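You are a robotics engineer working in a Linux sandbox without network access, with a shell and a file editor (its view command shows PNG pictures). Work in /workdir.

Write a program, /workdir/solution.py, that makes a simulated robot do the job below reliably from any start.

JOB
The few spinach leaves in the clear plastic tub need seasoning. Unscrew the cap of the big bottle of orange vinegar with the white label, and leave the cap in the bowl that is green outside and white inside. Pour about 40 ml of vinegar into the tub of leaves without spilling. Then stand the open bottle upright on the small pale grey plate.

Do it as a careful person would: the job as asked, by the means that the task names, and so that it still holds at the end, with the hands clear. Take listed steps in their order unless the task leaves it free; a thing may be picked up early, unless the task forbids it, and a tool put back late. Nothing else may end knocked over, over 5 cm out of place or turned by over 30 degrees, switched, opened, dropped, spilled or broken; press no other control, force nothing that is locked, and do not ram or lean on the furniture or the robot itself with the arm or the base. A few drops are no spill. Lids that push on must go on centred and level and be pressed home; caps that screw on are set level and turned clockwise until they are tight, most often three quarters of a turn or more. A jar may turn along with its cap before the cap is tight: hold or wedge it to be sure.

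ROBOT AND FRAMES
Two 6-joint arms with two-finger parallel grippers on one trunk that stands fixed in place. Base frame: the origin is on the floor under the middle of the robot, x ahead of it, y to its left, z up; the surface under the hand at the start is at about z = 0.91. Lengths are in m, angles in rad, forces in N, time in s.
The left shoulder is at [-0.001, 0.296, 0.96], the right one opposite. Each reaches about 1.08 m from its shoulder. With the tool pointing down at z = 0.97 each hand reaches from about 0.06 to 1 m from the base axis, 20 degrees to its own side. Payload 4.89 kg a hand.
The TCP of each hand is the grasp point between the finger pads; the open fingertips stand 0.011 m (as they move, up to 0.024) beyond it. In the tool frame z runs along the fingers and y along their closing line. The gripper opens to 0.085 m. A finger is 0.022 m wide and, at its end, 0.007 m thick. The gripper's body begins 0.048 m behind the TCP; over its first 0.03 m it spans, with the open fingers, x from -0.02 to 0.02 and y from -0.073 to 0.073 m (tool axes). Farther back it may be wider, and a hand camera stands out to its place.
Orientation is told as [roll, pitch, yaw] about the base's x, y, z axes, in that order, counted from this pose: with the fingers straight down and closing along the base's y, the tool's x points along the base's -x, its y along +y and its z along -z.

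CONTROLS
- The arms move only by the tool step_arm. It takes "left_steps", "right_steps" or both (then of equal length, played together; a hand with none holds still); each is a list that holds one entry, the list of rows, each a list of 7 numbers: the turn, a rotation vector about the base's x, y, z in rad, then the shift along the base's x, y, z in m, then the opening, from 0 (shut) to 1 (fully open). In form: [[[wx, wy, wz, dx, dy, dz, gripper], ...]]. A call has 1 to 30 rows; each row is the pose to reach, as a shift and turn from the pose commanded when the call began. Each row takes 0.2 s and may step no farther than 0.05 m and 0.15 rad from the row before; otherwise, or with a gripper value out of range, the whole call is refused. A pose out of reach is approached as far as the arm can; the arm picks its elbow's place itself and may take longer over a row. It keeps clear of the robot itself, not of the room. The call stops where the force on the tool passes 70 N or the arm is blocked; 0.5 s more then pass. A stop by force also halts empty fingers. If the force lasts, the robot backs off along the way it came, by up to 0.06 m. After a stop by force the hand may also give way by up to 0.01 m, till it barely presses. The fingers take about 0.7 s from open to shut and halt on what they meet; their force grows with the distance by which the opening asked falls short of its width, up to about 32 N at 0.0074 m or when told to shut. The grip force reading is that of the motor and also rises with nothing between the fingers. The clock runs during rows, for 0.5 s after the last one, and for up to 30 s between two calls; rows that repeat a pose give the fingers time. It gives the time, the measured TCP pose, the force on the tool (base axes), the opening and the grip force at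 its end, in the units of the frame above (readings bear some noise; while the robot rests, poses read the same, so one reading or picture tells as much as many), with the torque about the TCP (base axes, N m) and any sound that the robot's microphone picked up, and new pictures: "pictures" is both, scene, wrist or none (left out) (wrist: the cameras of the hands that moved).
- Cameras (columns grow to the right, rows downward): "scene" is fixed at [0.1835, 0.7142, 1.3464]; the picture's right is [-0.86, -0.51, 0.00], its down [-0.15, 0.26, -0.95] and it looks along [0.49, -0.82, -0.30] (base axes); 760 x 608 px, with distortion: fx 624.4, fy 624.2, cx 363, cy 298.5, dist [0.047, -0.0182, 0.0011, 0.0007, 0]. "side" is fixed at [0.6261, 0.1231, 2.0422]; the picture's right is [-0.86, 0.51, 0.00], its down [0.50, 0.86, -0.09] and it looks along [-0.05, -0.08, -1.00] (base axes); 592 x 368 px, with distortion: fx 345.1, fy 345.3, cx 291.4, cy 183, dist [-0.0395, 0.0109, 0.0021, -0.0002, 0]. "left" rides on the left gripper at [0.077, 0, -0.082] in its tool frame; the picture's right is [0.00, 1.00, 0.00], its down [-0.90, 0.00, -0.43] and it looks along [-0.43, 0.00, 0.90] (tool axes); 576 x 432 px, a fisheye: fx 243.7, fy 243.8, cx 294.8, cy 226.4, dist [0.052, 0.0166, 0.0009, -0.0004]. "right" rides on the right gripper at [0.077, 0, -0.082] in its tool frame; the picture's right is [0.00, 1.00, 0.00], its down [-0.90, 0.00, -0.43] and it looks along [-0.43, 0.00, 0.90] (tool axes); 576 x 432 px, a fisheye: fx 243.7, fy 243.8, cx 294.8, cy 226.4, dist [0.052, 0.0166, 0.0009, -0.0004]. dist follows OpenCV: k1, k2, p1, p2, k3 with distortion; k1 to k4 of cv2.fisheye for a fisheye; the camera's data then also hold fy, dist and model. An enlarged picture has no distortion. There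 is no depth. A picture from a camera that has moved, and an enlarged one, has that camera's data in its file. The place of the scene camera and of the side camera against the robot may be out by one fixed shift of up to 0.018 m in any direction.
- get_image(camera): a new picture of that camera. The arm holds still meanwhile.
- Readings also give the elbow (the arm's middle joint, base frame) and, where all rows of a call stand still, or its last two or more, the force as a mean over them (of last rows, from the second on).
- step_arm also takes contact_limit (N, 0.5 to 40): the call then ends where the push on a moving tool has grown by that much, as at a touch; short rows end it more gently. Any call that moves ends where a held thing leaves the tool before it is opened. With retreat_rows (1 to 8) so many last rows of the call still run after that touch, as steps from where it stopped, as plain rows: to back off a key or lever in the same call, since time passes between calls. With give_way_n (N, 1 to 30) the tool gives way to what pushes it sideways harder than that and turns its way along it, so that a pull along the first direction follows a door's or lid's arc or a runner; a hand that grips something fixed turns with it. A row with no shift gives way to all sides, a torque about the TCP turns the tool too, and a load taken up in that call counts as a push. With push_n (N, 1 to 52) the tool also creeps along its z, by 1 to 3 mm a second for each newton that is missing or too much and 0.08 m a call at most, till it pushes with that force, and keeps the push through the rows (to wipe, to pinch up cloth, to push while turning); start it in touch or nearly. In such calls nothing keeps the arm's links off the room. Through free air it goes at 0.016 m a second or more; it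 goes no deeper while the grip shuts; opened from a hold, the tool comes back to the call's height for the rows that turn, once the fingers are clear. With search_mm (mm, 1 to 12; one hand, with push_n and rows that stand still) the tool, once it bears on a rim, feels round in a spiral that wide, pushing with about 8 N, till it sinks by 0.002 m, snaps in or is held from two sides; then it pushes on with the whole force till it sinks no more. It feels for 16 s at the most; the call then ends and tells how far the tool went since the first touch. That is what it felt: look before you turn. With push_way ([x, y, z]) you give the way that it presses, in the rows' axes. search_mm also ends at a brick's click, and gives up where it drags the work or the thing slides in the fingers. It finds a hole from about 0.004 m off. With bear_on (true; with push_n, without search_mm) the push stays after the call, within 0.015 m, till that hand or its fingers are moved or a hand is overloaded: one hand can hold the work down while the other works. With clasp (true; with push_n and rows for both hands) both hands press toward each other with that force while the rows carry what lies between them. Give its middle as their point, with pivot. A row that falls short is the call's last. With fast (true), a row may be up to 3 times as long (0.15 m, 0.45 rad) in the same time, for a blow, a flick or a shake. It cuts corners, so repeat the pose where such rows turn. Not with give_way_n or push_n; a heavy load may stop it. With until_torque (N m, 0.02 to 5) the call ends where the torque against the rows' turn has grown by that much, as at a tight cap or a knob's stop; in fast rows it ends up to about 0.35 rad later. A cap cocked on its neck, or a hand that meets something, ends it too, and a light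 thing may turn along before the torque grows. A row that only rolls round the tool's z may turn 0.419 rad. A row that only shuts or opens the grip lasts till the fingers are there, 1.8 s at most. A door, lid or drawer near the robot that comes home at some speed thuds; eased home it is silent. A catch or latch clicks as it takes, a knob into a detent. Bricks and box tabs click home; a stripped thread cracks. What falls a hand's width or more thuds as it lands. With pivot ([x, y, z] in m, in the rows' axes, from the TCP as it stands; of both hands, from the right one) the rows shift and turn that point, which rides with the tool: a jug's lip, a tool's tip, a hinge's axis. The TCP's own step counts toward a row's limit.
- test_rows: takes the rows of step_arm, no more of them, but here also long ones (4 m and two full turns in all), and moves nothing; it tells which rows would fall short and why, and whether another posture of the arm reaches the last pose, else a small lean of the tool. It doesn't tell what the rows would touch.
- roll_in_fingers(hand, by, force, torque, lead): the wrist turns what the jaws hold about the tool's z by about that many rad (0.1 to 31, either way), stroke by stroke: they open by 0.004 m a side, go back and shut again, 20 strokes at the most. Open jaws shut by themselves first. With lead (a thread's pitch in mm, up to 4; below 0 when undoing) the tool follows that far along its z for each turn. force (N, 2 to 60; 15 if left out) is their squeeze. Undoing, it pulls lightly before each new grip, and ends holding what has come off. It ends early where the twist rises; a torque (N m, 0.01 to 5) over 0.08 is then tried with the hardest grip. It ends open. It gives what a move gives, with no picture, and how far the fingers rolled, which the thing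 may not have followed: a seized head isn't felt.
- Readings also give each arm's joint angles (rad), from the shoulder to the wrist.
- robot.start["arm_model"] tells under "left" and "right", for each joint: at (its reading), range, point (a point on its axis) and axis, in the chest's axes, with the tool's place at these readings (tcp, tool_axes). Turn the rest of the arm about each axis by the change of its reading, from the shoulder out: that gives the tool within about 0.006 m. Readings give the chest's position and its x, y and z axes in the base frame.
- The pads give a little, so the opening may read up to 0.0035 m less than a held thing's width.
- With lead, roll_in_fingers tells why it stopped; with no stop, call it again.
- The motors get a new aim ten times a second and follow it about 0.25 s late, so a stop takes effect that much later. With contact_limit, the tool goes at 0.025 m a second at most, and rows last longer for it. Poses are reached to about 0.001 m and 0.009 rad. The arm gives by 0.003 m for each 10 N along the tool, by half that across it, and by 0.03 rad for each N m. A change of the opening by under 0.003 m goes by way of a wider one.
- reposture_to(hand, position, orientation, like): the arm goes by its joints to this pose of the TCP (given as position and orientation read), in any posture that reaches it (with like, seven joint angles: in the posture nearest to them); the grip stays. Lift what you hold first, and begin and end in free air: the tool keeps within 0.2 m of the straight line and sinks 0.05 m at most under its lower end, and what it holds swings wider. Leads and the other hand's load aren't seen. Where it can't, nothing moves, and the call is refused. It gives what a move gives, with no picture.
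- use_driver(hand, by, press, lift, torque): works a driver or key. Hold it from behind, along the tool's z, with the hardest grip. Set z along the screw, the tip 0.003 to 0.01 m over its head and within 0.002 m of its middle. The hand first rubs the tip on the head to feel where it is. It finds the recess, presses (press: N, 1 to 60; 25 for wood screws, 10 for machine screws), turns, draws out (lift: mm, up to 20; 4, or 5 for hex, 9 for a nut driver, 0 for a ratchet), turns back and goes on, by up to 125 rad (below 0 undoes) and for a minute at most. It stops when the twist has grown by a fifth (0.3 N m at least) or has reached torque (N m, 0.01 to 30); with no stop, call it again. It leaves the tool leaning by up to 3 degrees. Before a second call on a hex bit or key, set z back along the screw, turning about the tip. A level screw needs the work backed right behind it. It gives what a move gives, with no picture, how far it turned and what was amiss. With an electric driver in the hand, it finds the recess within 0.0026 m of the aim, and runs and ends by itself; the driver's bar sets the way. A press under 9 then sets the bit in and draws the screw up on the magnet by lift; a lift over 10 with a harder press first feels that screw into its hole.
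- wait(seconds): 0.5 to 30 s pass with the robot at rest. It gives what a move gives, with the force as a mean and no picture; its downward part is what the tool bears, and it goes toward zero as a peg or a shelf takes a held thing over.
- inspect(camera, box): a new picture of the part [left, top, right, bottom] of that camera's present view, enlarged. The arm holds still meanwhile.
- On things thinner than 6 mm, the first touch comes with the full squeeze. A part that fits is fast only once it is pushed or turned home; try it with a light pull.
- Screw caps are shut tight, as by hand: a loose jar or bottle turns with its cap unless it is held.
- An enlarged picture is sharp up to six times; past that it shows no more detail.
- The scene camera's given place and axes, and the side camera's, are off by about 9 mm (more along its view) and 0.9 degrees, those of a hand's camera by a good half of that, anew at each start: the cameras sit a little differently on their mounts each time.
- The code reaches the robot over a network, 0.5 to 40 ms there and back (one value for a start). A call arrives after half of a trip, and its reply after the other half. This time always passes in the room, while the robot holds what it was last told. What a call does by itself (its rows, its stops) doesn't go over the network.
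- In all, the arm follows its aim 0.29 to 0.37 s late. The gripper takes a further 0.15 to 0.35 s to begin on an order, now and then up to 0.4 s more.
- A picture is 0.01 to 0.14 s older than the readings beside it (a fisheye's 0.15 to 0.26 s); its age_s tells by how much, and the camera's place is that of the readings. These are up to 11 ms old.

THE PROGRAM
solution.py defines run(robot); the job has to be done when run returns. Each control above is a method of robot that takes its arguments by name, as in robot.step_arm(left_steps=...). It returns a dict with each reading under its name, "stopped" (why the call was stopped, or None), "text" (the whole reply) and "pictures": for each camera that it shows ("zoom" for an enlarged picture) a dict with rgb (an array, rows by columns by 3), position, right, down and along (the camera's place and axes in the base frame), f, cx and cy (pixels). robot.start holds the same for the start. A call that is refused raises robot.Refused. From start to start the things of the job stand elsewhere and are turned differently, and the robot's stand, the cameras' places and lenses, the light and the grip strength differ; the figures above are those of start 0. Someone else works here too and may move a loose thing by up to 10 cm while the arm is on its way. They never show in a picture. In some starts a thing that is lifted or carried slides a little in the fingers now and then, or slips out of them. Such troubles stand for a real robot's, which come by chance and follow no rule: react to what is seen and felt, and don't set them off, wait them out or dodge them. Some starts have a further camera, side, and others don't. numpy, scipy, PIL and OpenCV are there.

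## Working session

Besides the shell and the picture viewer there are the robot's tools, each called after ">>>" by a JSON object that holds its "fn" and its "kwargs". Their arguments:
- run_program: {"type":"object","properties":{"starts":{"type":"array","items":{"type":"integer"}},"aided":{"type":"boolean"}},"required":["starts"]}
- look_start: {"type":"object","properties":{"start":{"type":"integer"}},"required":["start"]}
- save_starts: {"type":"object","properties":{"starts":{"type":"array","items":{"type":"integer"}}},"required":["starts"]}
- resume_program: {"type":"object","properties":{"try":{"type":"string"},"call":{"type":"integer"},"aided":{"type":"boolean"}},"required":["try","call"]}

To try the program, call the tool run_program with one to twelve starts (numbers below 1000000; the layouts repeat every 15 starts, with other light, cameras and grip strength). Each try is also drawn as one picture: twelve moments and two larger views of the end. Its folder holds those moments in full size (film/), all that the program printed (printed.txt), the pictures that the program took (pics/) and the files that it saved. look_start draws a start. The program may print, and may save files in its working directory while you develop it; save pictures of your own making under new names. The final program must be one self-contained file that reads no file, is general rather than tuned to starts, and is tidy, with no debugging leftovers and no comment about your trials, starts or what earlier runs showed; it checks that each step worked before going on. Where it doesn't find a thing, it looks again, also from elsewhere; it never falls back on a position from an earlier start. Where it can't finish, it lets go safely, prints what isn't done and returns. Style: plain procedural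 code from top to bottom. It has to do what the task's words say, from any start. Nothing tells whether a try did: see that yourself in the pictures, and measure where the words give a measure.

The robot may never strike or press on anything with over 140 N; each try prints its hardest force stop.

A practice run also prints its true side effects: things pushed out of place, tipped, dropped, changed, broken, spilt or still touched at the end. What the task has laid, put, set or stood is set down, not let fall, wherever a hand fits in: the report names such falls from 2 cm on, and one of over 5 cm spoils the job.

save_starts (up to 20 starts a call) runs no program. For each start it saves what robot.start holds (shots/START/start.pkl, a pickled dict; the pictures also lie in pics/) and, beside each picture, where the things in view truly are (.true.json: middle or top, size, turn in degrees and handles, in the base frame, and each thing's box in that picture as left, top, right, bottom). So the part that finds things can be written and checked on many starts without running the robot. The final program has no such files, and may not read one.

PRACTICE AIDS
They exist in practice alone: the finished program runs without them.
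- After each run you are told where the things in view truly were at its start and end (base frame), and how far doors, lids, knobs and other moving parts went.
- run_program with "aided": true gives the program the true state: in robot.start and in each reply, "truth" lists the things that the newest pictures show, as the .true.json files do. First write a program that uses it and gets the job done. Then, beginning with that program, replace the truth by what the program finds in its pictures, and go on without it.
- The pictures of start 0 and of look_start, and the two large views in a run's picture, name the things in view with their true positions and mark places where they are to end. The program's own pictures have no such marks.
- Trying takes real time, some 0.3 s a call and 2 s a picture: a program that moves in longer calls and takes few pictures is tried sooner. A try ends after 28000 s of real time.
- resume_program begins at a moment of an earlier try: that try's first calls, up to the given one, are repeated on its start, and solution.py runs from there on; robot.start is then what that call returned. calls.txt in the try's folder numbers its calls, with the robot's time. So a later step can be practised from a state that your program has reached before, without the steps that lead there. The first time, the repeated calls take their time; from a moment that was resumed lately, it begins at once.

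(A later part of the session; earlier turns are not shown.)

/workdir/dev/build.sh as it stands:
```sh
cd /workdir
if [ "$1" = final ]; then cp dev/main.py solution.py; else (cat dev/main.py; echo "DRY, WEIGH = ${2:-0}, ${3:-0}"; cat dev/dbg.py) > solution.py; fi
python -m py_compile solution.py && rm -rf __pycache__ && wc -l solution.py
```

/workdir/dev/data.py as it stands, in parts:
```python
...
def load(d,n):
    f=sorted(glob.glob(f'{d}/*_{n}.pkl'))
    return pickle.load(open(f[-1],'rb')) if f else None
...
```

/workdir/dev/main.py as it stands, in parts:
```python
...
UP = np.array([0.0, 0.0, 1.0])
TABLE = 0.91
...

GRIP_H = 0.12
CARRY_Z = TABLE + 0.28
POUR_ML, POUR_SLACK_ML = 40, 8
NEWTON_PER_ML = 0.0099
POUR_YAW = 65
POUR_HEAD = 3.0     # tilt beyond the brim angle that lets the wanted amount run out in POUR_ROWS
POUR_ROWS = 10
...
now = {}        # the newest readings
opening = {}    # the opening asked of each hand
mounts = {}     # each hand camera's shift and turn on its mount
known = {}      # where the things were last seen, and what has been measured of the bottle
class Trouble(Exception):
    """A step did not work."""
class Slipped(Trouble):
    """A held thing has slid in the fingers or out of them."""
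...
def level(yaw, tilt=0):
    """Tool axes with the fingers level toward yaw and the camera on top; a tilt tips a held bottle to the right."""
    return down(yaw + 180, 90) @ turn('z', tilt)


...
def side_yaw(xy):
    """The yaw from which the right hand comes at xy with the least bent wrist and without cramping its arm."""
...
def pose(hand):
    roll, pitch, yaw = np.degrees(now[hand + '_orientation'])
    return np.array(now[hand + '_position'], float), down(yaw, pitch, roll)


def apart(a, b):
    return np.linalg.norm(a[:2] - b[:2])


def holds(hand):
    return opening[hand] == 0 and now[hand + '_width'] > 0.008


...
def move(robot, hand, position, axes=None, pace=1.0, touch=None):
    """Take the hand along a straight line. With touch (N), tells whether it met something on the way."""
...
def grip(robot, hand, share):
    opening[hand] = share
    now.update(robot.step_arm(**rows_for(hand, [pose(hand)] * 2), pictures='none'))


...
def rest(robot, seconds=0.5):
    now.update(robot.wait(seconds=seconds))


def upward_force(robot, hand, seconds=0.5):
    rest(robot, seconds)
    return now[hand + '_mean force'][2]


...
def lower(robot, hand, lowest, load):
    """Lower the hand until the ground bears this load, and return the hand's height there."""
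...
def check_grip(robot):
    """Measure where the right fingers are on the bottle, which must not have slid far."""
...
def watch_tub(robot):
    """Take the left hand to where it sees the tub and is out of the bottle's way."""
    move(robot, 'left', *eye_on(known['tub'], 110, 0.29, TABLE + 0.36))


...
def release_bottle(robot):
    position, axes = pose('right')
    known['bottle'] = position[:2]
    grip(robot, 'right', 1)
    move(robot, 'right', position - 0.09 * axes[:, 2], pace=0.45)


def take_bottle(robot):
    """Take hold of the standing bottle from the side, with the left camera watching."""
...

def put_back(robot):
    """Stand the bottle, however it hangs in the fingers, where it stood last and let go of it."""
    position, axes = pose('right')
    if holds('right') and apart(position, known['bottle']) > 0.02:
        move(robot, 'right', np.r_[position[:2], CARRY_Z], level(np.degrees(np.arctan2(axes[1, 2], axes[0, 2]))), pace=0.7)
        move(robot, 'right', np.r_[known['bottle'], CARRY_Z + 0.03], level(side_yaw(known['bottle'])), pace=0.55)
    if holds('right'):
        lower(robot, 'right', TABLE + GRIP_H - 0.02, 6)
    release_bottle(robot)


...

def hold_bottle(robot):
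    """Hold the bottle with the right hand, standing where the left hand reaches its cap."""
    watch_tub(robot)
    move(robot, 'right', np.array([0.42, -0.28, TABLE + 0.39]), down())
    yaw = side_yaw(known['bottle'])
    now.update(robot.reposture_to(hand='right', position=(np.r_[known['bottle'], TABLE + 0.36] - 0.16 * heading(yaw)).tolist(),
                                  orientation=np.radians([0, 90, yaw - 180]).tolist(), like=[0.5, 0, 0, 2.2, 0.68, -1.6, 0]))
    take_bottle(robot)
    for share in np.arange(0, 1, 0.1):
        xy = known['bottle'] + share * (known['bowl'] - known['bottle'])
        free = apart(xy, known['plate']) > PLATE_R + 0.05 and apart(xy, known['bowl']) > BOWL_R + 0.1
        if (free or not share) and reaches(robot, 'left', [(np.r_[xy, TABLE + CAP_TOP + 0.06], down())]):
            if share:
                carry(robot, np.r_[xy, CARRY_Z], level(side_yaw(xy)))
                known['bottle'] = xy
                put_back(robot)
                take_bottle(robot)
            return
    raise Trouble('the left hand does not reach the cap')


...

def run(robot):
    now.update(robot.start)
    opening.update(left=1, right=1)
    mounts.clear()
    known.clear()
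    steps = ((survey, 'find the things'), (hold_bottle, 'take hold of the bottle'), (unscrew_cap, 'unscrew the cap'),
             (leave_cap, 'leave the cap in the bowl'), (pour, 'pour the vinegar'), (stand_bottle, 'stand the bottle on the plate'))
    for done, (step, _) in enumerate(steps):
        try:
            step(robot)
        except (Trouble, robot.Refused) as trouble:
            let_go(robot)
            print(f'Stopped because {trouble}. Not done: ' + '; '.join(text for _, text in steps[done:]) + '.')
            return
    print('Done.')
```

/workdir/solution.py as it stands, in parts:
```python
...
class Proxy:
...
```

>>> {"fn": "run_program", "kwargs": {"starts": [32,33,34,35,36,37,38,39,40,41,42,43], "aided": true}}

```text
start 32: the program ran to its end; ended at 457 s after 228 calls; force stops 0; side effects: none; picture: runs/011_start32/film.png
truly, at the start (base frame, m): cider vinegar bottle middle [0.591, -0.114, 1.033], turned -134.0 degrees; cereal bowl middle [0.603, 0.192, 0.944], turned 58.0 degrees; clear salad tub middle [0.917, 0.19, 0.952], turned 5.0 degrees; side plate middle [0.618, -0.325, 0.92], turned -136.0 degrees; lid middle [0.591, -0.114, 1.152], turned -134.0 degrees
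truly, at the end (base frame, m): cider vinegar bottle middle [0.617, -0.325, 1.039], turned -163.0 degrees; cereal bowl middle [0.604, 0.192, 0.944], turned 58.0 degrees; clear salad tub middle [0.917, 0.19, 0.952], turned 5.0 degrees; side plate middle [0.618, -0.325, 0.92], turned -136.0 degrees; salt canister spout middle [0.822, -0.064, 1.047], turned to -0.0 degrees (shut 0.0, open 60.0); seasoning jar flip lid middle [0.793, 0.037, 1.04], turned to -0.0 degrees (shut 0.0, open 150.0); table fork middle [0.882, -0.182, 0.956], turned -50.0 degrees; seasoning jar middle [0.793, 0.038, 0.973], turned -20.0 degrees; salt canister middle [0.83, -0.045, 0.979], turned -24.0 degrees; black plastic bowl middle [0.907, -0.212, 0.939], turned -90.0 degrees; spinach leaf middle [0.843, -0.58, 0.977], turned -42.0 degrees; lid middle [0.606, 0.192, 0.925], turned -45.0 degrees; spinach leaf middle [0.867, -0.559, 0.973], turned 107.0 degrees; spinach leaf middle [0.839, -0.59, 0.971], turned -47.0 degrees; spinach leaf middle [0.868, -0.565, 0.975], turned 104.0 degrees; spinach leaf middle [0.822, -0.617, 0.979], turned 10.0 degrees
truly, parts that move: seasoning jar flip lid turns from 0 (shut) to 150 (open) degrees: -0 at the start, -0 to -0 on the way, -0 at the end; salt canister spout turns from 0 (shut) to 60 (open) degrees: -0 at the start, -0 to -0 on the way, -0 at the end; tap spout turns from 0 (shut) to -65 (open) degrees: 0 at the start, 0 to 0 on the way, 0 at the end
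gauge 775.1; SLID bottle 89 close_up<check_grip<carry<poise<pour [-2.6 -0.1  0.3] 1
weight 1153.0; weight 1116.2; Poured about 37 ml.
SLID bottle 116 close_up<check_grip<carry<stand_bottle [-14.    0.1   1.9] 10
CALL put_back 116
SLID bottle 157 close_up<check_grip<carry<stand_bottle [-61.3   0.2   1.7] 4
CALL put_back 157
SLID bottle 197 close_up<check_grip<carry<stand_bottle [-2.2 -0.1 -1.2] 0
Done.
gauge 737.4;

start 33: the program ran to its end; ended at 336 s after 142 calls; force stops 0; side effects: none; picture: runs/011_start33/film.png
truly, at the start (base frame, m): cider vinegar bottle middle [0.507, 0.02, 1.033], turned -40.0 degrees; cereal bowl middle [0.586, 0.322, 0.944], turned -86.0 degrees; clear salad tub middle [0.857, 0.254, 0.952], turned -10.0 degrees; side plate middle [0.52, -0.212, 0.92], turned -82.0 degrees; lid middle [0.507, 0.02, 1.152], turned -40.0 degrees
truly, at the end (base frame, m): cider vinegar bottle middle [0.519, -0.214, 1.039], turned -72.0 degrees; cereal bowl middle [0.586, 0.322, 0.944], turned -86.0 degrees; clear salad tub middle [0.857, 0.254, 0.952], turned -10.0 degrees; side plate middle [0.52, -0.212, 0.92], turned -82.0 degrees; seasoning jar flip lid middle [0.743, 0.087, 1.04], turned to -0.0 degrees (shut 0.0, open 150.0); salt canister spout middle [0.772, -0.014, 1.047], turned to -0.0 degrees (shut 0.0, open 60.0); seasoning jar middle [0.743, 0.088, 0.973], turned -20.0 degrees; salt canister middle [0.78, 0.005, 0.979], turned -24.0 degrees; table fork middle [0.832, -0.132, 0.956], turned -50.0 degrees
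truly, parts that move: seasoning jar flip lid turns from 0 (shut) to 150 (open) degrees: -0 at the start, -0 to -0 on the way, -0 at the end; salt canister spout turns from 0 (shut) to 60 (open) degrees: -0 at the start, -0 to -0 on the way, -0 at the end; tap spout turns from 0 (shut) to -65 (open) degrees: 0 at the start, 0 to 0 on the way, 0 at the end
gauge 771.0; weight 1157.6; weight 1114.6; Poured about 43 ml.
Done.
gauge 732.2;

start 34: the program ran to its end; ended at 409 s after 190 calls; force stops 0; side effects: none; picture: runs/011_start34/film.png
truly, at the start (base frame, m): cider vinegar bottle middle [0.561, -0.08, 1.033], turned -34.0 degrees; cereal bowl middle [0.558, 0.195, 0.944], turned -93.0 degrees; clear salad tub middle [0.867, 0.19, 0.952], turned 5.0 degrees; side plate middle [0.644, -0.347, 0.92], turned 7.0 degrees; lid middle [0.561, -0.08, 1.152], turned -34.0 degrees; seasoning jar flip lid middle [0.743, 0.038, 1.04], turned to -0.0 degrees (shut 0.0, open 150.0)
truly, at the end (base frame, m): cider vinegar bottle middle [0.653, -0.351, 1.039], turned -54.0 degrees; cereal bowl middle [0.558, 0.195, 0.944], turned -93.0 degrees; clear salad tub middle [0.867, 0.19, 0.952], turned 5.0 degrees; side plate middle [0.644, -0.347, 0.92], turned 7.0 degrees; salt canister spout middle [0.772, -0.064, 1.047], turned to -0.0 degrees (shut 0.0, open 60.0); seasoning jar flip lid middle [0.743, 0.038, 1.04], turned to -0.0 degrees (shut 0.0, open 150.0); table fork middle [0.832, -0.182, 0.956], turned -50.0 degrees; black plastic bowl middle [0.857, -0.212, 0.939], turned -90.0 degrees; salt canister middle [0.78, -0.045, 0.979], turned -24.0 degrees; seasoning jar middle [0.743, 0.038, 0.973], turned -20.0 degrees; spinach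 leaf middle [0.8, -0.573, 0.964], turned 161.0 degrees; spinach leaf middle [0.817, -0.558, 0.973], turned 107.0 degrees; spinach leaf middle [0.793, -0.579, 0.977], turned -42.0 degrees; spinach leaf middle [0.818, -0.565, 0.975], turned 104.0 degrees; spinach leaf middle [0.789, -0.59, 0.971], turned -47.0 degrees; spinach leaf middle [0.808, -0.574, 0.969], turned -26.0 degrees
truly, parts that move: seasoning jar flip lid turns from 0 (shut) to 150 (open) degrees: -0 at the start, -0 to -0 on the way, -0 at the end; salt canister spout turns from 0 (shut) to 60 (open) degrees: -0 at the start, -0 to -0 on the way, -0 at the end; tap spout turns from 0 (shut) to -65 (open) degrees: 0 at the start, 0 to 0 on the way, 0 at the end
gauge 774.6; weight 1152.0; weight 1114.6; Poured about 37 ml.
SLID bottle 116 close_up<check_grip<carry<stand_bottle [-5.9 -0.7 -1.1] 2
CALL put_back 116
SLID bottle 168 refind<stand_bottle [-5.9  0.2 -0.2] 4
LOW plate 183 0.44 [0. 1.]
Done.
gauge 737.1;

start 35: the program ran to its end; ended at 336 s after 142 calls; force stops 0; side effects: none; picture: runs/011_start35/film.png
truly, at the start (base frame, m): cider vinegar bottle middle [0.514, 0.071, 1.033], turned -86.0 degrees; cereal bowl middle [0.584, 0.28, 0.944], turned -106.0 degrees; clear salad tub middle [0.867, 0.24, 0.952], turned 5.0 degrees; side plate middle [0.61, -0.203, 0.92], turned -136.0 degrees; lid middle [0.514, 0.071, 1.152], turned -86.0 degrees; seasoning jar flip lid middle [0.743, 0.087, 1.04], turned to -0.0 degrees (shut 0.0, open 150.0); seasoning jar middle [0.743, 0.088, 0.973], turned -20.0 degrees; salt canister spout middle [0.772, -0.014, 1.047], turned to -0.0 degrees (shut 0.0, open 60.0)
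truly, at the end (base frame, m): cider vinegar bottle middle [0.609, -0.207, 1.039], turned -123.0 degrees; cereal bowl middle [0.585, 0.28, 0.944], turned -107.0 degrees; clear salad tub middle [0.867, 0.24, 0.952], turned 5.0 degrees; side plate middle [0.61, -0.203, 0.92], turned -136.0 degrees; seasoning jar flip lid middle [0.743, 0.087, 1.04], turned to -0.0 degrees (shut 0.0, open 150.0); salt canister spout middle [0.772, -0.014, 1.047], turned to -0.0 degrees (shut 0.0, open 60.0); table fork middle [0.832, -0.132, 0.956], turned -50.0 degrees; salt canister middle [0.78, 0.005, 0.979], turned -24.0 degrees; seasoning jar middle [0.743, 0.088, 0.973], turned -20.0 degrees; black plastic bowl middle [0.857, -0.162, 0.939], turned -90.0 degrees; lid middle [0.587, 0.28, 0.925], turned -6.0 degrees; spinach leaf middle [0.817, -0.509, 0.973], turned 107.0 degrees; spinach leaf middle [0.793, -0.53, 0.977], turned -42.0 degrees; spinach leaf middle [0.818, -0.515, 0.975], turned 104.0 degrees
truly, parts that move: seasoning jar flip lid turns from 0 (shut) to 150 (open) degrees: -0 at the start, -0 to -0 on the way, -0 at the end; salt canister spout turns from 0 (shut) to 60 (open) degrees: -0 at the start, -0 to -0 on the way, -0 at the end; tap spout turns from 0 (shut) to -65 (open) degrees: 0 at the start, 0 to 0 on the way, 0 at the end
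gauge 774.6; LOW bowl 66 0.53 [2. 2.]
weight 1154.0; weight 1112.6; Poured about 41 ml.
Done.
gauge 734.7;

start 36: the program ran to its end; ended at 336 s after 144 calls; force stops 0; side effects: none; picture: runs/011_start36/film.png
truly, at the start (base frame, m): cider vinegar bottle middle [0.448, -0.085, 1.033], turned -66.0 degrees; cereal bowl middle [0.469, 0.168, 0.944], turned -68.0 degrees; clear salad tub middle [0.817, 0.19, 0.952], turned 5.0 degrees; side plate middle [0.49, -0.367, 0.92], turned 101.0 degrees; lid middle [0.448, -0.085, 1.152], turned -66.0 degrees; seasoning jar flip lid middle [0.693, 0.038, 1.04], turned to -0.0 degrees (shut 0.0, open 150.0); salt canister spout middle [0.722, -0.064, 1.047], turned to -0.0 degrees (shut 0.0, open 60.0); seasoning jar middle [0.693, 0.038, 0.973], turned -20.0 degrees
truly, at the end (base frame, m): cider vinegar bottle middle [0.491, -0.368, 1.039], turned -106.0 degrees; cereal bowl middle [0.469, 0.168, 0.944], turned -68.0 degrees; clear salad tub middle [0.817, 0.19, 0.952], turned 5.0 degrees; side plate middle [0.49, -0.367, 0.92], turned 101.0 degrees; salt canister spout middle [0.722, -0.064, 1.047], turned to -0.0 degrees (shut 0.0, open 60.0); seasoning jar flip lid middle [0.693, 0.038, 1.04], turned to -0.0 degrees (shut 0.0, open 150.0); table fork middle [0.782, -0.182, 0.956], turned -50.0 degrees; seasoning jar middle [0.693, 0.038, 0.973], turned -20.0 degrees; salt canister middle [0.73, -0.045, 0.979], turned -24.0 degrees; black plastic bowl middle [0.807, -0.212, 0.939], turned -90.0 degrees; spinach leaf middle [0.743, -0.579, 0.977], turned -42.0 degrees; spinach leaf middle [0.767, -0.558, 0.973], turned 107.0 degrees; spinach leaf middle [0.739, -0.59, 0.971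], turned -47.0 degrees; spinach leaf middle [0.722, -0.617, 0.979], turned 10.0 degrees
truly, parts that move: seasoning jar flip lid turns from 0 (shut) to 150 (open) degrees: -0 at the start, -0 to -0 on the way, -0 at the end; salt canister spout turns from 0 (shut) to 60 (open) degrees: -0 at the start, -0 to -0 on the way, -0 at the end; tap spout turns from 0 (shut) to -65 (open) degrees: 0 at the start, 0 to 0 on the way, 0 at the end
gauge 771.0; weight 1147.5; weight 1106.1; Poured about 41 ml.
Done.
gauge 730.0;

start 37: the program ran to its end; ended at 342 s after 144 calls; force stops 0; side effects: none; picture: runs/011_start37/film.png
truly, at the start (base frame, m): cider vinegar bottle middle [0.499, 0.039, 1.033], turned -105.0 degrees; cereal bowl middle [0.523, 0.265, 0.944], turned -87.0 degrees; clear salad tub middle [0.853, 0.289, 0.952], turned 3.0 degrees; side plate middle [0.595, -0.255, 0.92], turned -4.0 degrees; lid middle [0.499, 0.039, 1.152], turned -105.0 degrees
truly, at the end (base frame, m): cider vinegar bottle middle [0.594, -0.257, 1.039], turned -151.0 degrees; cereal bowl middle [0.523, 0.265, 0.944], turned -87.0 degrees; clear salad tub middle [0.853, 0.289, 0.952], turned 3.0 degrees; side plate middle [0.595, -0.255, 0.92], turned -4.0 degrees; salt canister spout middle [0.772, 0.036, 1.047], turned to -0.0 degrees (shut 0.0, open 60.0); seasoning jar flip lid middle [0.743, 0.137, 1.04], turned to -0.0 degrees (shut 0.0, open 150.0); table fork middle [0.832, -0.082, 0.956], turned -50.0 degrees; seasoning jar middle [0.743, 0.138, 0.973], turned -20.0 degrees; salt canister middle [0.78, 0.055, 0.979], turned -24.0 degrees; spinach leaf middle [0.793, -0.48, 0.977], turned -42.0 degrees; black plastic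 bowl middle [0.857, -0.112, 0.939], turned -90.0 degrees; spinach leaf middle [0.817, -0.459, 0.973], turned 107.0 degrees; spinach leaf middle [0.789, -0.49, 0.971], turned -47.0 degrees; spinach leaf middle [0.772, -0.517, 0.979], turned 10.0 degrees; spinach leaf middle [0.818, -0.465, 0.975], turned 104.0 degrees; spinach leaf middle [0.779, -0.531, 0.98], turned -169.0 degrees
truly, parts that move: seasoning jar flip lid turns from 0 (shut) to 150 (open) degrees: -0 at the start, -0 to -0 on the way, -0 at the end; salt canister spout turns from 0 (shut) to 60 (open) degrees: -0 at the start, -0 to -0 on the way, -0 at the end
gauge 775.4; SLID bottle 90 close_up<check_grip<carry<poise<pour [-4.5  0.6 -0.3] 0
weight 1148.5; weight 1114.1; Poured about 34 ml.
Done.
gauge 736.4;

start 38: the program ran to its end; ended at 329 s after 142 calls; force stops 0; side effects: none; picture: runs/011_start38/film.png
truly, at the start (base frame, m): cider vinegar bottle middle [0.559, 0.109, 1.033], turned -5.0 degrees; cereal bowl middle [0.577, 0.344, 0.944], turned -157.0 degrees; clear salad tub middle [0.867, 0.29, 0.952], turned 5.0 degrees; side plate middle [0.56, -0.131, 0.92], turned 94.0 degrees; lid middle [0.559, 0.109, 1.152], turned -5.0 degrees; seasoning jar flip lid middle [0.743, 0.138, 1.04], turned to -0.0 degrees (shut 0.0, open 150.0); seasoning jar middle [0.743, 0.138, 0.973], turned -20.0 degrees; salt canister spout middle [0.772, 0.036, 1.047], turned to -0.0 degrees (shut 0.0, open 60.0)
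truly, at the end (base frame, m): cider vinegar bottle middle [0.566, -0.134, 1.039], turned -34.0 degrees; cereal bowl middle [0.577, 0.344, 0.944], turned -157.0 degrees; clear salad tub middle [0.867, 0.29, 0.952], turned 5.0 degrees; side plate middle [0.56, -0.131, 0.92], turned 94.0 degrees; seasoning jar flip lid middle [0.743, 0.138, 1.04], turned to -0.0 degrees (shut 0.0, open 150.0); salt canister spout middle [0.772, 0.036, 1.047], turned to -0.0 degrees (shut 0.0, open 60.0); seasoning jar middle [0.743, 0.138, 0.973], turned -20.0 degrees; salt canister middle [0.78, 0.055, 0.979], turned -24.0 degrees; table fork middle [0.832, -0.082, 0.956], turned -50.0 degrees; black plastic bowl middle [0.857, -0.112, 0.939], turned -90.0 degrees; lid middle [0.578, 0.343, 0.925], turned 81.0 degrees
truly, parts that move: seasoning jar flip lid turns from 0 (shut) to 150 (open) degrees: -0 at the start, -0 to -0 on the way, -0 at the end; salt canister spout turns from 0 (shut) to 60 (open) degrees: -0 at the start, -0 to -0 on the way, -0 at the end; tap spout turns from 0 (shut) to -65 (open) degrees: 0 at the start, 0 to 0 on the way, 0 at the end
gauge 774.1; weight 1147.5; weight 1112.1; Poured about 35 ml.
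SLID bottle 114 close_up<check_grip<carry<stand_bottle [-2.8 -0.   0.6] 0
SLID bottle 120 refind<stand_bottle [-3.9 -0.2 -0.6] 2
Done.
gauge 731.1;

start 39: the program ran to its end; ended at 498 s after 256 calls; force stops 0; side effects: none; picture: runs/011_start39/film.png
truly, at the start (base frame, m): cider vinegar bottle middle [0.502, 0.036, 1.033], turned -99.0 degrees; cereal bowl middle [0.484, 0.317, 0.944], turned -123.0 degrees; clear salad tub middle [0.817, 0.29, 0.952], turned 5.0 degrees; side plate middle [0.492, -0.231, 0.92], turned 154.0 degrees; lid middle [0.502, 0.036, 1.152], turned -99.0 degrees
truly, at the end (base frame, m): cider vinegar bottle middle [0.492, -0.232, 1.039], turned -140.0 degrees; cereal bowl middle [0.484, 0.317, 0.944], turned -123.0 degrees; clear salad tub middle [0.817, 0.29, 0.952], turned 5.0 degrees; side plate middle [0.492, -0.231, 0.92], turned 154.0 degrees; salt canister spout middle [0.722, 0.036, 1.047], turned to -0.0 degrees (shut 0.0, open 60.0); seasoning jar flip lid middle [0.693, 0.137, 1.04], turned to -0.0 degrees (shut 0.0, open 150.0); seasoning jar middle [0.693, 0.138, 0.973], turned -20.0 degrees; table fork middle [0.782, -0.082, 0.956], turned -50.0 degrees; salt canister middle [0.73, 0.055, 0.979], turned -24.0 degrees; black plastic bowl middle [0.807, -0.112, 0.939], turned -90.0 degrees
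truly, parts that move: seasoning jar flip lid turns from 0 (shut) to 150 (open) degrees: -0 at the start, -0 to -0 on the way, -0 at the end; salt canister spout turns from 0 (shut) to 60 (open) degrees: -0 at the start, -0 to -0 on the way, -0 at the end; tap spout turns from 0 (shut) to -65 (open) degrees: 0 at the start, 0 to 0 on the way, 0 at the end
gauge 774.4; SLID bottle 87 close_up<check_grip<carry<poise<pour [-1.29e+02 -1.00e-01  6.00e-01] 1
CALL put_back 87
CALL put_back 123
SLID bottle 153 close_up<check_grip<carry<poise<pour [-3.5  0.5 -3.2] 0
weight 1149.5; weight 1113.6; Poured about 36 ml.
SLID bottle 180 close_up<check_grip<carry<stand_bottle [-6.9  0.2 -0.5] 0
CALL put_back 180
Done.
gauge 734.3;

start 40: the program ran to its end; ended at 518 s after 277 calls; force stops 0; side effects: none; picture: runs/011_start40/film.png
truly, at the start (base frame, m): cider vinegar bottle middle [0.551, 0.069, 1.033], turned 121.0 degrees; cereal bowl middle [0.572, 0.244, 0.944], turned 124.0 degrees; clear salad tub middle [0.867, 0.19, 0.952], turned 5.0 degrees; side plate middle [0.613, -0.28, 0.92], turned 78.0 degrees; lid middle [0.551, 0.069, 1.152], turned 121.0 degrees
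truly, at the end (base frame, m): cider vinegar bottle middle [0.615, -0.283, 1.039], turned 58.0 degrees; cereal bowl middle [0.572, 0.244, 0.944], turned 124.0 degrees; clear salad tub middle [0.867, 0.19, 0.952], turned 5.0 degrees; side plate middle [0.613, -0.28, 0.92], turned 78.0 degrees; seasoning jar flip lid middle [0.743, 0.037, 1.04], turned to -0.0 degrees (shut 0.0, open 150.0); salt canister spout middle [0.772, -0.064, 1.047], turned to -0.0 degrees (shut 0.0, open 60.0); table fork middle [0.832, -0.182, 0.956], turned -50.0 degrees; salt canister middle [0.78, -0.045, 0.979], turned -24.0 degrees; seasoning jar middle [0.743, 0.038, 0.973], turned -20.0 degrees; black plastic bowl middle [0.857, -0.212, 0.939], turned -90.0 degrees; spinach leaf middle [0.817, -0.559, 0.973], turned 107.0 degrees; spinach leaf middle [0.8, -0.573, 0.964], turned 161.0 degrees; spinach leaf middle [0.793, -0.58, 0.977], turned -42.0 degrees; spinach leaf middle [0.818, -0.565, 0.975], turned 104.0 degrees; lid middle [0.574, 0.244, 0.925], turned -153.0 degrees; spinach leaf middle [0.789, -0.59, 0.971], turned -47.0 degrees
truly, parts that move: salt canister spout turns from 0 (shut) to 60 (open) degrees: -0 at the start, -0 to -0 on the way, -0 at the end; seasoning jar flip lid turns from 0 (shut) to 150 (open) degrees: -0 at the start, -0 to -0 on the way, -0 at the end; tap spout turns from 0 (shut) to -65 (open) degrees: 0 at the start, 0 to 0 on the way, 0 at the end
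gauge 773.9; SLID bottle 89 close_up<check_grip<carry<poise<pour [-63.3   0.1  -0.2] 0
CALL put_back 89
CALL put_back 125
SLID bottle 156 close_up<check_grip<carry<poise<pour [-61.6   0.2   7.6] 8
CALL put_back 156
CALL put_back 192
weight 1148.5; weight 1112.1; Poured about 36 ml.
SLID bottle 249 close_up<check_grip<carry<stand_bottle [-5.1 -0.   0.2] 1
Done.
gauge 738.1;

start 41: the program ran to its end; ended at 335 s after 144 calls; force stops 0; side effects: none; picture: runs/011_start41/film.png
truly, at the start (base frame, m): cider vinegar bottle middle [0.497, 0.062, 1.033], turned -69.0 degrees; cereal bowl middle [0.517, 0.257, 0.944], turned -70.0 degrees; clear salad tub middle [0.817, 0.24, 0.952], turned 5.0 degrees; side plate middle [0.547, -0.18, 0.92], turned 6.0 degrees; lid middle [0.497, 0.062, 1.152], turned -69.0 degrees; salt canister spout middle [0.722, -0.014, 1.047], turned to -0.0 degrees (shut 0.0, open 60.0); seasoning jar flip lid middle [0.693, 0.087, 1.04], turned to -0.0 degrees (shut 0.0, open 150.0)
truly, at the end (base frame, m): cider vinegar bottle middle [0.546, -0.182, 1.039], turned -112.0 degrees; cereal bowl middle [0.518, 0.257, 0.944], turned -70.0 degrees; clear salad tub middle [0.817, 0.24, 0.952], turned 5.0 degrees; side plate middle [0.547, -0.18, 0.92], turned 6.0 degrees; seasoning jar flip lid middle [0.693, 0.087, 1.04], turned to -0.0 degrees (shut 0.0, open 150.0); salt canister spout middle [0.722, -0.014, 1.047], turned to -0.0 degrees (shut 0.0, open 60.0); salt canister middle [0.73, 0.005, 0.979], turned -24.0 degrees; table fork middle [0.782, -0.132, 0.956], turned -50.0 degrees; seasoning jar middle [0.693, 0.088, 0.973], turned -20.0 degrees; black plastic bowl middle [0.807, -0.162, 0.939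], turned -90.0 degrees; lid middle [0.519, 0.255, 0.925], turned 14.0 degrees
truly, parts that move: salt canister spout turns from 0 (shut) to 60 (open) degrees: -0 at the start, -0 to -0 on the way, -0 at the end; seasoning jar flip lid turns from 0 (shut) to 150 (open) degrees: -0 at the start, -0 to -0 on the way, -0 at the end; tap spout turns from 0 (shut) to -65 (open) degrees: 0 at the start, 0 to 0 on the way, 0 at the end
gauge 774.4; weight 1151.0; weight 1113.6; Poured about 37 ml.
Done.
gauge 735.0;

start 42: the program ran to its end; ended at 337 s after 144 calls; force stops 0; side effects: none; picture: runs/011_start42/film.png
truly, at the start (base frame, m): cider vinegar bottle middle [0.544, -0.134, 1.033], turned -171.0 degrees; cereal bowl middle [0.596, 0.203, 0.944], turned 39.0 degrees; clear salad tub middle [0.917, 0.19, 0.952], turned 5.0 degrees; side plate middle [0.627, -0.305, 0.92], turned -86.0 degrees; lid middle [0.544, -0.134, 1.152], turned -171.0 degrees
truly, at the end (base frame, m): cider vinegar bottle middle [0.627, -0.309, 1.039], turned 169.0 degrees; cereal bowl middle [0.598, 0.202, 0.944], turned 40.0 degrees; clear salad tub middle [0.917, 0.19, 0.952], turned 5.0 degrees; side plate middle [0.627, -0.305, 0.92], turned -86.0 degrees; salt canister spout middle [0.822, -0.064, 1.047], turned to -0.0 degrees (shut 0.0, open 60.0); seasoning jar flip lid middle [0.793, 0.037, 1.04], turned to -0.0 degrees (shut 0.0, open 150.0); table fork middle [0.882, -0.182, 0.956], turned -50.0 degrees; seasoning jar middle [0.793, 0.038, 0.973], turned -20.0 degrees; salt canister middle [0.83, -0.045, 0.979], turned -24.0 degrees; black plastic bowl middle [0.907, -0.212, 0.939], turned -90.0 degrees; lid middle [0.6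, 0.202, 0.925], turned -91.0 degrees; spinach leaf middle [0.843, -0.58, 0.977], turned -42.0 degrees
truly, parts that move: seasoning jar flip lid turns from 0 (shut) to 150 (open) degrees: -0 at the start, -0 to -0 on the way, -0 at the end; salt canister spout turns from 0 (shut) to 60 (open) degrees: -0 at the start, -0 to -0 on the way, -0 at the end; tap spout turns from 0 (shut) to -65 (open) degrees: 0 at the start, 0 to 0 on the way, 0 at the end
gauge 773.6; weight 1148.0; weight 1113.6; Poured about 34 ml.
Done.
gauge 733.2;

start 43: the program ran to its end; ended at 344 s after 142 calls; force stops 0; side effects: none; picture: runs/011_start43/film.png
truly, at the start (base frame, m): cider vinegar bottle middle [0.553, -0.062, 1.033], turned 37.0 degrees; cereal bowl middle [0.536, 0.336, 0.944], turned -52.0 degrees; clear salad tub middle [0.913, 0.254, 0.952], turned -177.0 degrees; side plate middle [0.608, -0.285, 0.92], turned -141.0 degrees; lid middle [0.553, -0.062, 1.152], turned 37.0 degrees
truly, at the end (base frame, m): cider vinegar bottle middle [0.607, -0.286, 1.039], turned 12.0 degrees; cereal bowl middle [0.536, 0.336, 0.944], turned -52.0 degrees; clear salad tub middle [0.913, 0.254, 0.952], turned -177.0 degrees; side plate middle [0.608, -0.285, 0.92], turned -141.0 degrees; salt canister spout middle [0.772, -0.014, 1.047], turned to -0.0 degrees (shut 0.0, open 60.0); seasoning jar flip lid middle [0.743, 0.087, 1.04], turned to -0.0 degrees (shut 0.0, open 150.0); table fork middle [0.832, -0.132, 0.956], turned -50.0 degrees; seasoning jar middle [0.743, 0.088, 0.973], turned -20.0 degrees; salt canister middle [0.78, 0.005, 0.979], turned -24.0 degrees; black plastic bowl middle [0.857, -0.162, 0.939], turned -90.0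 degrees; spinach leaf middle [0.8, -0.523, 0.964], turned 161.0 degrees; spinach leaf middle [0.793, -0.53, 0.977], turned -42.0 degrees; spinach leaf middle [0.817, -0.509, 0.973], turned 107.0 degrees; spinach leaf middle [0.789, -0.54, 0.971], turned -47.0 degrees; spinach leaf middle [0.818, -0.515, 0.975], turned 104.0 degrees; spinach leaf middle [0.818, -0.517, 0.955], turned 122.0 degrees
truly, parts that move: seasoning jar flip lid turns from 0 (shut) to 150 (open) degrees: -0 at the start, -0 to -0 on the way, -0 at the end; salt canister spout turns from 0 (shut) to 60 (open) degrees: -0 at the start, -0 to -0 on the way, -0 at the end; tap spout turns from 0 (shut) to -65 (open) degrees: 0 at the start, 0 to 0 on the way, 0 at the end
gauge 774.1; weight 1155.1; weight 1115.7; Poured about 39 ml.
Done.
gauge 741.2;
```

```bash
cd /workdir; for r in 39 40; do echo == $r; grep -E "rise<carry|in hand bottle|lower<put|grip<take|find_band|move<carry" runs/011_start$r/log.txt | grep -vE "^[0-9]+ step_arm left" | sed -E 's/ q \[.*\] ?/ /; s/step_arm right //' | cut -c1-200 | awk '!(/move<lower/ && seen[int($1/10)]++>1)' | head -48; done
```

```text
== 39
    find_band [0.1204 0.2657]
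53 grip<take_bottle<hold_bottle t 81.2 [0.5032, 0.0364, 1.0291] [-167.4   89.8   38.7] F [0.3, 0.5, 0.9] w 0.0771 
     in hand bottle [ 0.0039 -0.0002 -0.0015] 0
     in hand bottle [ 0.0039 -0.0002 -0.0015] 0
     in hand bottle [ 0.0039 -0.0002 -0.0015] 0
     in hand bottle [ 0.0039 -0.0002 -0.0015] 0
     in hand bottle [ 0.0039 -0.0002 -0.0015] 0
85 move<rise<carry<poise<pour t 150.1 [0.5024, 0.0335, 1.1877] [-162.3   89.7   44. ] F [0.7, 0.5, -11.6] w 0.0278 
     in hand bottle [-0.1251 -0.0003 -0.0009] 1
    find_band [ 0.108 -0.   ]
89 move<lower<put_back<g<carry<poise<pour t 154.9 [0.5049, 0.0375, 1.158] [-165.2   89.8   41. ] F [1.8, 0.2, -8.2] w 0.0278 stopped in row 11 (right hand): the force on the tool changed by as much as
91 move<lower<put_back<g<carry<poise<pour t 156.8 [0.5042, 0.0368, 1.1581] [-162.5   89.8   43.8] F [0.5, 0.5, -7.5] w 0.0278 
93 move<lower<put_back<g<carry<poise<pour t 158.7 [0.5047, 0.037, 1.158] [-114.9   90.    91.3] F [0.9, -0.3, -1.5] w 0.0278 
121 grip<take_bottle<carry<poise<pour t 196.3 [0.5047, 0.037, 1.032] [  -3.9   89.8 -156. ] F [0.3, -1.9, -0.5] w 0.077 
123 move<rise<carry<poise<pour t 201.2 [0.5012, 0.0388, 1.1905] [  42.5   89.6 -109.7] F [0.5, -0.4, 0.4] w 0.0023 
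149 grip<take_bottle<carry<poise<pour t 235.4 [0.5051, 0.0377, 1.033] [  43.4   89.9 -110.9] F [0.3, -0.5, -0.3] w 0.0773 
151 move<rise<carry<poise<pour t 240.1 [0.5058, 0.0408, 1.1916] [ 70.8  89.9 -83.5] F [0.0, -0.4, -11.5] w 0.0773 
     in hand bottle [-0.0005  0.0005 -0.0032] 0
    find_band [0.1258 0.193 ]
154 move<carry<poise<pour t 244.5 [0.6108, 0.3408, 1.1881] [-74.9  89.7 169.9] F [0.1, 0.2, -10.9] w 0.0773 
     in hand bottle [-0.0004  0.0002 -0.0029] 0
    find_band [0.125  0.1683]
     in hand bottle [-0.0004  0.0005 -0.0035] 0
164 move<carry<poise<tip<pour t 311.8 [0.6181, 0.3409, 1.1885] [ 64.5  89.8 -50.2] F [0.1, 0.1, -10.9] w 0.0773 
     in hand bottle [ 0.0005  0.0002 -0.0033] 0
    find_band [0.1254 0.1649]
     in hand bottle [ 0.0004  0.0002 -0.0032] 0
     in hand bottle [ 0.     -0.0002 -0.0039] 63
178 move<carry<stand_bottle t 397.4 [0.49, -0.2311, 1.192] [133.7  89.6 -58.4] F [-0.4, 0.1, -10.2] w 0.0773 
     in hand bottle [-0.0069 -0.     -0.0044] 0
    find_band [0.1344 0.1991]
184 move<lower<put_back<g<carry<stand_bottle t 410.1 [0.5043, 0.0364, 1.1028] [-63.5  89.8 142.2] F [0.1, -0.3, -10.9] w 0.0773 
185 move<lower<put_back<g<carry<stand_bottle t 414.4 [0.5009, 0.0392, 1.0402] [-80.   89.8 125.8] F [0.1, -0.4, -10.1] w 0.0773 stopped in row 19 (right hand): the force on the tool changed by as much
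191 move<lower<put_back<g<carry<stand_bottle t 420.1 [0.5008, 0.0392, 1.0401] [-86.   89.8 119.8] F [-1.0, 0.1, -7.2] w 0.0773 
193 move<lower<put_back<g<carry<stand_bottle t 422.0 [0.5005, 0.0393, 1.0401] [-128.9   89.9   76.8] F [-1.4, 0.4, -2.3] w 0.0773 
221 grip<take_bottle<carry<stand_bottle t 459.8 [0.4971, 0.0374, 1.029] [ 89.7  89.7 -64.2] F [-1.8, 2.6, -1.1] w 0.0771 
223 move<rise<carry<stand_bottle t 464.6 [0.4963, 0.0334, 1.1909] [ 87.9  89.7 -66. ] F [0.3, 0.4, -11.7] w 0.0771 
     in hand bottle [ 0.004   0.0001 -0.001 ] 0
    find_band [0.1164 0.1955]
226 move<carry<stand_bottle t 468.5 [0.4903, -0.228, 1.1896] [  69.4   89.7 -122.7] F [0.2, -0.3, -10.9] w 0.0771 
     in hand bottle [ 0.0042  0.     -0.0005] 0
    find_band [0.117  0.2385]
     in hand bottle [ 0.0043 -0.0001 -0.0004] 0
     in hand bottle [ 0.0041  0.0002 -0.0004] 1
    find_band [0.1134 0.298 ]
== 40
    find_band [0.1206 0.3166]
53 grip<take_bottle<hold_bottle t 80.7 [0.5513, 0.0682, 1.028] [ 65.   89.7 -80.8] F [-3.2, 2.1, 0.4] w 0.0769 
     in hand bottle [0.0051 0.0002 0.0001] 0
     in hand bottle [0.0051 0.0002 0.0001] 0
     in hand bottle [0.0051 0.0002 0.0001] 0
     in hand bottle [0.0051 0.0002 0.0001] 0
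     in hand bottle [0.0051 0.0002 0.0001] 0
87 move<rise<carry<poise<pour t 150.3 [0.5521, 0.0678, 1.1893] [ 48.   89.6 -97.7] F [-0.1, 0.6, -11.1] w 0.0769 
     in hand bottle [-0.0582  0.0003 -0.0001] 0
    find_band [0.108 0.   ]
91 move<lower<put_back<g<carry<poise<pour t 158.4 [0.5523, 0.0677, 1.091] [ 61.9  89.7 -83.8] F [0.9, 0.8, -7.8] w 0.0769 stopped in row 28 (right hand): the force on the tool changed by as much as wa
93 move<lower<put_back<g<carry<poise<pour t 160.3 [0.5517, 0.0678, 1.0909] [ 84.3  89.6 -61.4] F [1.4, -0.5, -7.4] w 0.0769 
123 grip<take_bottle<carry<poise<pour t 199.0 [0.553, 0.0682, 1.0319] [-68.2  89.7 145.7] F [-0.1, 0.3, 0.5] w 0.0765 
125 move<rise<carry<poise<pour t 203.8 [0.5519, 0.0672, 1.1887] [-153.2   89.8   60.7] F [-0.5, 0.3, 0.0] w 0.0001 stopped in row 7 (right hand): the held thing left the tool; the commanded pose is no
152 grip<take_bottle<carry<poise<pour t 237.8 [0.5509, 0.0602, 1.0296] [  27.    89.7 -118.9] F [-2.0, 1.7, 0.3] w 0.0744 
154 move<rise<carry<poise<pour t 242.9 [0.5526, 0.0603, 1.1907] [ 56.   89.7 -90. ] F [-0.2, 0.2, -11.6] w 0.0739 
     in hand bottle [-0.0586  0.0002  0.0076] 8
    find_band [ 0.108 -0.   ]
158 move<lower<put_back<g<carry<poise<pour t 250.8 [0.5517, 0.061, 1.095] [ 62.6  89.7 -83.4] F [-0.1, -0.1, -9.2] w 0.0739 stopped in row 27 (right hand): the force on the tool changed by as much as 
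160 move<lower<put_back<g<carry<poise<pour t 252.7 [0.5517, 0.0609, 1.095] [ 58.5  89.7 -87.6] F [0.0, 0.2, -8.2] w 0.0739 
162 move<lower<put_back<g<carry<poise<pour t 254.5 [0.5517, 0.0609, 1.095] [ 59.5  89.7 -86.5] F [-0.1, -0.8, -5.4] w 0.0739 
190 grip<take_bottle<carry<poise<pour t 291.6 [0.5707, 0.0724, 1.0307] [-132.7   89.6   81.3] F [-0.4, -0.2, 0.7] w 0.0735 
192 move<rise<carry<poise<pour t 296.8 [0.5693, 0.0722, 1.1909] [-84.3  89.7 129.7] F [-0.2, -0.2, 0.1] w 0.0001 stopped in row 7 (right hand): the held thing left the tool; the commanded pose is now 
218 grip<take_bottle<carry<poise<pour t 330.4 [0.5911, 0.0875, 1.0304] [-127.3   89.8   86.6] F [0.4, -2.1, -0.2] w 0.0737 
220 move<rise<carry<poise<pour t 334.7 [0.5937, 0.0873, 1.1885] [-97.5  89.9 116.4] F [0.1, 0.1, -11.8] w 0.0737 
     in hand bottle [0.0023 0.0005 0.0002] 0
    find_band [0.121  0.1855]
223 move<carry<poise<pour t 337.8 [0.662, 0.2433, 1.1908] [155.6  89.8  40.6] F [-1.2, 0.4, -10.7] w 0.0737 
     in hand bottle [ 0.0027 -0.0003  0.0005] 0
    find_band [0.1206 0.2781]
     in hand bottle [ 0.0027 -0.0004  0.0005] 0
233 move<carry<poise<tip<pour t 404.9 [0.6645, 0.2424, 1.1893] [ -26.4   89.6 -141.4] F [0.2, 0.2, -11.4] w 0.0737 
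     in hand bottle [0.0026 0.0002 0.0006] 0
    find_band [0.1206 0.2312]
     in hand bottle [0.0026 0.0002 0.0006] 0
     in hand bottle [ 0.003  -0.      0.0003] 62
247 move<carry<stand_bottle t 489.7 [0.6113, -0.2828, 1.191] [  72.6   89.6 -121.5] F [-0.2, 1.3, -10.7] w 0.0737 
     in hand bottle [-0.0021 -0.      0.0005] 1
    find_band [0.1258 0.1694]
     in hand bottle [-0.0021  0.0001  0.0005] 1
     in hand bottle [-0.002   0.0004  0.0006] 1
    find_band [0.1148 0.3267]
```

```bash
cd /workdir; grep -h "changed by" runs/011_start40/log.txt | head -1 | sed 's/.*stopped/stopped/'; grep -n "changed by" -r runs/011_start40/calls.txt | head -2; for r in runs/011_*; do echo -n "$r: "; grep "choose_aim<poise<tip" $r/log.txt | wc -l; done; sed -n 80,88p runs/011_start40/calls.txt; ls runs/011_start40/*.pkl | sed -n 18,26p
```

```text
stopped in row 25 (left hand): the force on the tool changed by as much as was asked; the commanded pose now lies on the row's line, as far along as t
runs/011_start32: 1
runs/011_start33: 1
runs/011_start34: 1
runs/011_start35: 1
runs/011_start36: 1
runs/011_start37: 1
runs/011_start38: 1
runs/011_start39: 1
runs/011_start40: 1
runs/011_start41: 1
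runs/011_start42: 1
runs/011_start43: 1
80 141.2 s get_image
81 143.0 s step_arm
82 144.8 s step_arm
83 145.8 s wait
84 145.9 s get_image
85 147.4 s test_rows
86 148.2 s step_arm
87 150.3 s step_arm
88 151.3 s wait
runs/011_start40/052.pkl
runs/011_start40/063.pkl
runs/011_start40/066.pkl
runs/011_start40/078.pkl
runs/011_start40/080.pkl
runs/011_start40/084.pkl
runs/011_start40/089.pkl
runs/011_start40/102.pkl
runs/011_start40/104.pkl
```

```bash
cd /workdir; python - <<'E'
s=open('dev/main.py').read()
def rep(a,b):
    global s
    assert s.count(a)==1,(s.count(a),a)
    s=s.replace(a,b)
def between(a,b,new):
    global s
    i=s.index(a); j=s.index(b,i)
    s=s[:i]+new+s[j:]
rep("POUR_HEAD = 3.0 ","POUR_HEAD = 3.2 ")
between("def put_back(","def hold_bottle(",'''def set_down(robot):
    """Lower the bottle by feel until it stands, however it hangs in the fingers, and let go of it."""
    if holds('right') and upward_force(robot, 'right') < -HALF_WEIGHT:
        lower(robot, 'right', TABLE + GRIP_H - 0.02, HALF_WEIGHT)
    release_bottle(robot)


def put_back(robot):
    """Stand the bottle where it stood last."""
    position, axes = pose('right')
    if holds('right') and apart(position, known['bottle']) > 0.02:
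        move(robot, 'right', np.r_[position[:2], CARRY_Z], level(np.degrees(np.arctan2(axes[1, 2], axes[0, 2]))), pace=0.7)
        move(robot, 'right', np.r_[known['bottle'], CARRY_Z + 0.03], level(side_yaw(known['bottle'])), pace=0.55)
    set_down(robot)


def lift(robot):
    """Raise the bottle slowly and by feel, so that the hand stops as soon as the weight leaves it."""
    position = pose('right')[0]
    move(robot, 'right', position + 0.008 * UP, pace=0.1)
    for _ in range(5):
        if upward_force(robot, 'right') > -HALF_WEIGHT:
            break
        stopped = move(robot, 'right', np.r_[position[:2], CARRY_Z], touch=HALF_WEIGHT)
        check_grip(robot)
        if not stopped:
            return
    raise Slipped('the bottle does not come up with the hand')


def carry(robot, position, axes, check=True):
    """Take the bottle upright to this pose. If it slips, stand it down and take a new grip."""
    for _ in range(12):
        if not holds('right'):
            take_bottle(robot)
        watch_tub(robot)
        try:
            if pose('right')[0][2] < CARRY_Z - 0.01:
                lift(robot)
            move(robot, 'right', position, axes, pace=0.6)
            if check:
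                check_grip(robot)
            return
        except Slipped:
            put_back(robot)
    raise Trouble('the bottle does not stay in the fingers')


''')
rep("GRIP_H = 0.12\n","GRIP_H = 0.12\nHALF_WEIGHT = 6\n")
open('dev/main.py','w').write(s)
E
cat > dev/resume.py <<'E'
# resume.py runs/X NNN 'python body of run' : appends a resuming run() to solution.py (dev build)
import sys, pickle, numpy as np
r=pickle.load(open(f'{sys.argv[1]}/{int(sys.argv[2]):03d}.pkl','rb'))
def lit(d): return '{'+', '.join(f'{k!r}: '+(f'np.array({np.round(v,6).tolist()})' if isinstance(v,np.ndarray) else repr(v if v is None or isinstance(v,bool) else float(v))) for k,v in d.items())+'}'
body=''.join('    '+l+'\n' for l in sys.argv[3].split('\n'))
open('solution.py','a').write(f'''
def run(robot):
    robot = Proxy(robot)
    now.update(robot.start); mounts.update({lit(r['mounts'])}); known.update({lit(r['known'])})
    rest(robot)
    opening.update({{h: 0 if now[h + '_grip_force'] > 5 else 1 for h in ('left', 'right')}})
{body}''')
E
sh dev/build.sh dev 0 0; python dev/resume.py runs/011_start40 84 "for n in range(8):
    try:
        lift(robot); print('lift ok', CNT[0], end='; ')
    except Slipped as e:
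        print('SLIPPED', CNT[0], e, pose('right')[0].round(3), now['right_width'], end='; ')
    put_back(robot)
    take_bottle(robot)
    print(known['bottle'].round(3))"; tail -16 solution.py | cut -c1-200
```

```text
1003 solution.py
        move(robot, 'right', pose('right')[0] - 0.02 * pose('right')[1][:, 2] - 0.03 * UP)
        refind(robot, 'bottle', ('right', 'left'), (TABLE + PLATE_FLOOR,)); gauge(robot)

def run(robot):
    robot = Proxy(robot)
    now.update(robot.start); mounts.update({'left': np.array([0.002049, -0.002764, -0.002865, 0.004908, 0.004976, 0.003827]), 'right': np.array([0.001078, -0.000262, -0.005886, -0.013012, -0.002579, 0
    rest(robot)
    opening.update({h: 0 if now[h + '_grip_force'] > 5 else 1 for h in ('left', 'right')})
    for n in range(8):
        try:
            lift(robot); print('lift ok', CNT[0], end='; ')
        except Slipped as e:
            print('SLIPPED', CNT[0], e, pose('right')[0].round(3), now['right_width'], end='; ')
        put_back(robot)
        take_bottle(robot)
        print(known['bottle'].round(3))
```

>>> {"fn": "resume_program", "kwargs": {"try": "011_start40", "call": 86, "aided": true}}

```text
start 40: the program ran to its end; ended at 514 s after 287 calls; force stops 0; side effects: vinegar bottle is still touched; picture: runs/012_start40/film.png
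truly, at the start (base frame, m): cider vinegar bottle middle [0.551, 0.069, 1.033], turned 121.0 degrees; cereal bowl middle [0.572, 0.244, 0.944], turned 124.0 degrees; clear salad tub middle [0.867, 0.19, 0.952], turned 5.0 degrees; side plate middle [0.613, -0.28, 0.92], turned 78.0 degrees; lid middle [0.551, 0.069, 1.152], turned 121.0 degrees
truly, at the end (base frame, m): cider vinegar bottle middle [0.554, 0.072, 1.033], turned 106.0 degrees; cereal bowl middle [0.572, 0.244, 0.944], turned 124.0 degrees; clear salad tub middle [0.867, 0.19, 0.952], turned 5.0 degrees; side plate middle [0.613, -0.28, 0.92], turned 78.0 degrees; seasoning jar flip lid middle [0.743, 0.037, 1.04], turned to -0.0 degrees (shut 0.0, open 150.0); seasoning jar middle [0.743, 0.038, 0.973], turned -20.0 degrees; lid middle [0.574, 0.244, 0.925], turned -153.0 degrees; salt canister spout middle [0.772, -0.064, 1.047], turned to -0.0 degrees (shut 0.0, open 60.0); salt canister middle [0.78, -0.045, 0.979], turned -24.0 degrees; spinach leaf middle [0.796, 0.222, 0.918], turned -69.0 degrees; spinach leaf middle [0.864, 0.16, 0.918], turned 0.0 degrees; table fork middle [0.832, -0.182, 0.956], turned -50.0 degrees; black plastic bowl middle [0.857, -0.212, 0.939], turned -90.0 degrees; spinach leaf middle [0.948, 0.211, 0.919], turned 70.0 degrees; bag of shredded cheese middle [0.988, 0.005, 0.964]
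truly, parts that move: salt canister spout turns from 0 (shut) to 60 (open) degrees: -0 at the start, -0 to -0 on the way, -0 at the end; seasoning jar flip lid turns from 0 (shut) to 150 (open) degrees: -0 at the start, -0 to -0 on the way, -0 at the end; tap spout turns from 0 (shut) to -65 (open) degrees: 0 at the start, 0 to 0 on the way, 0 at the end
SLIPPED 7 the bottle does not come up with the hand [0.551 0.068 1.041] 0.0769; CALL put_back 7
[0.552 0.069]
SLIPPED 37 the bottle does not come up with the hand [0.554 0.071 1.042] 0.0767; CALL put_back 37
[0.553 0.071]
SLID bottle 70 close_up<check_grip<lift [-10.6  -0.3  -0.8] 0
SLIPPED 71 the bottle does not come up with the hand [0.553 0.069 1.041] 0.0769; CALL put_back 71
[0.553 0.069]
SLIPPED 101 the bottle does not come up with the hand [0.553 0.069 1.041] 0.0766; CALL put_back 101
[0.553 0.069]
SLIPPED 131 the bottle does not come up with the hand [0.553 0.069 1.04 ] 0.0759; CALL put_back 131
[0.553 0.069]
lift ok 164; CALL put_back 164
[0.553 0.07 ]
SLID bottle 216 close_up<check_grip<lift [-29.6  -0.3  -0.6] 0
SLIPPED 216 the bottle has slid in the fingers [0.554 0.069 1.06 ] 0.0739; CALL put_back 216
[0.554 0.07 ]
lift ok 249; CALL put_back 249
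[0.555 0.072]
```

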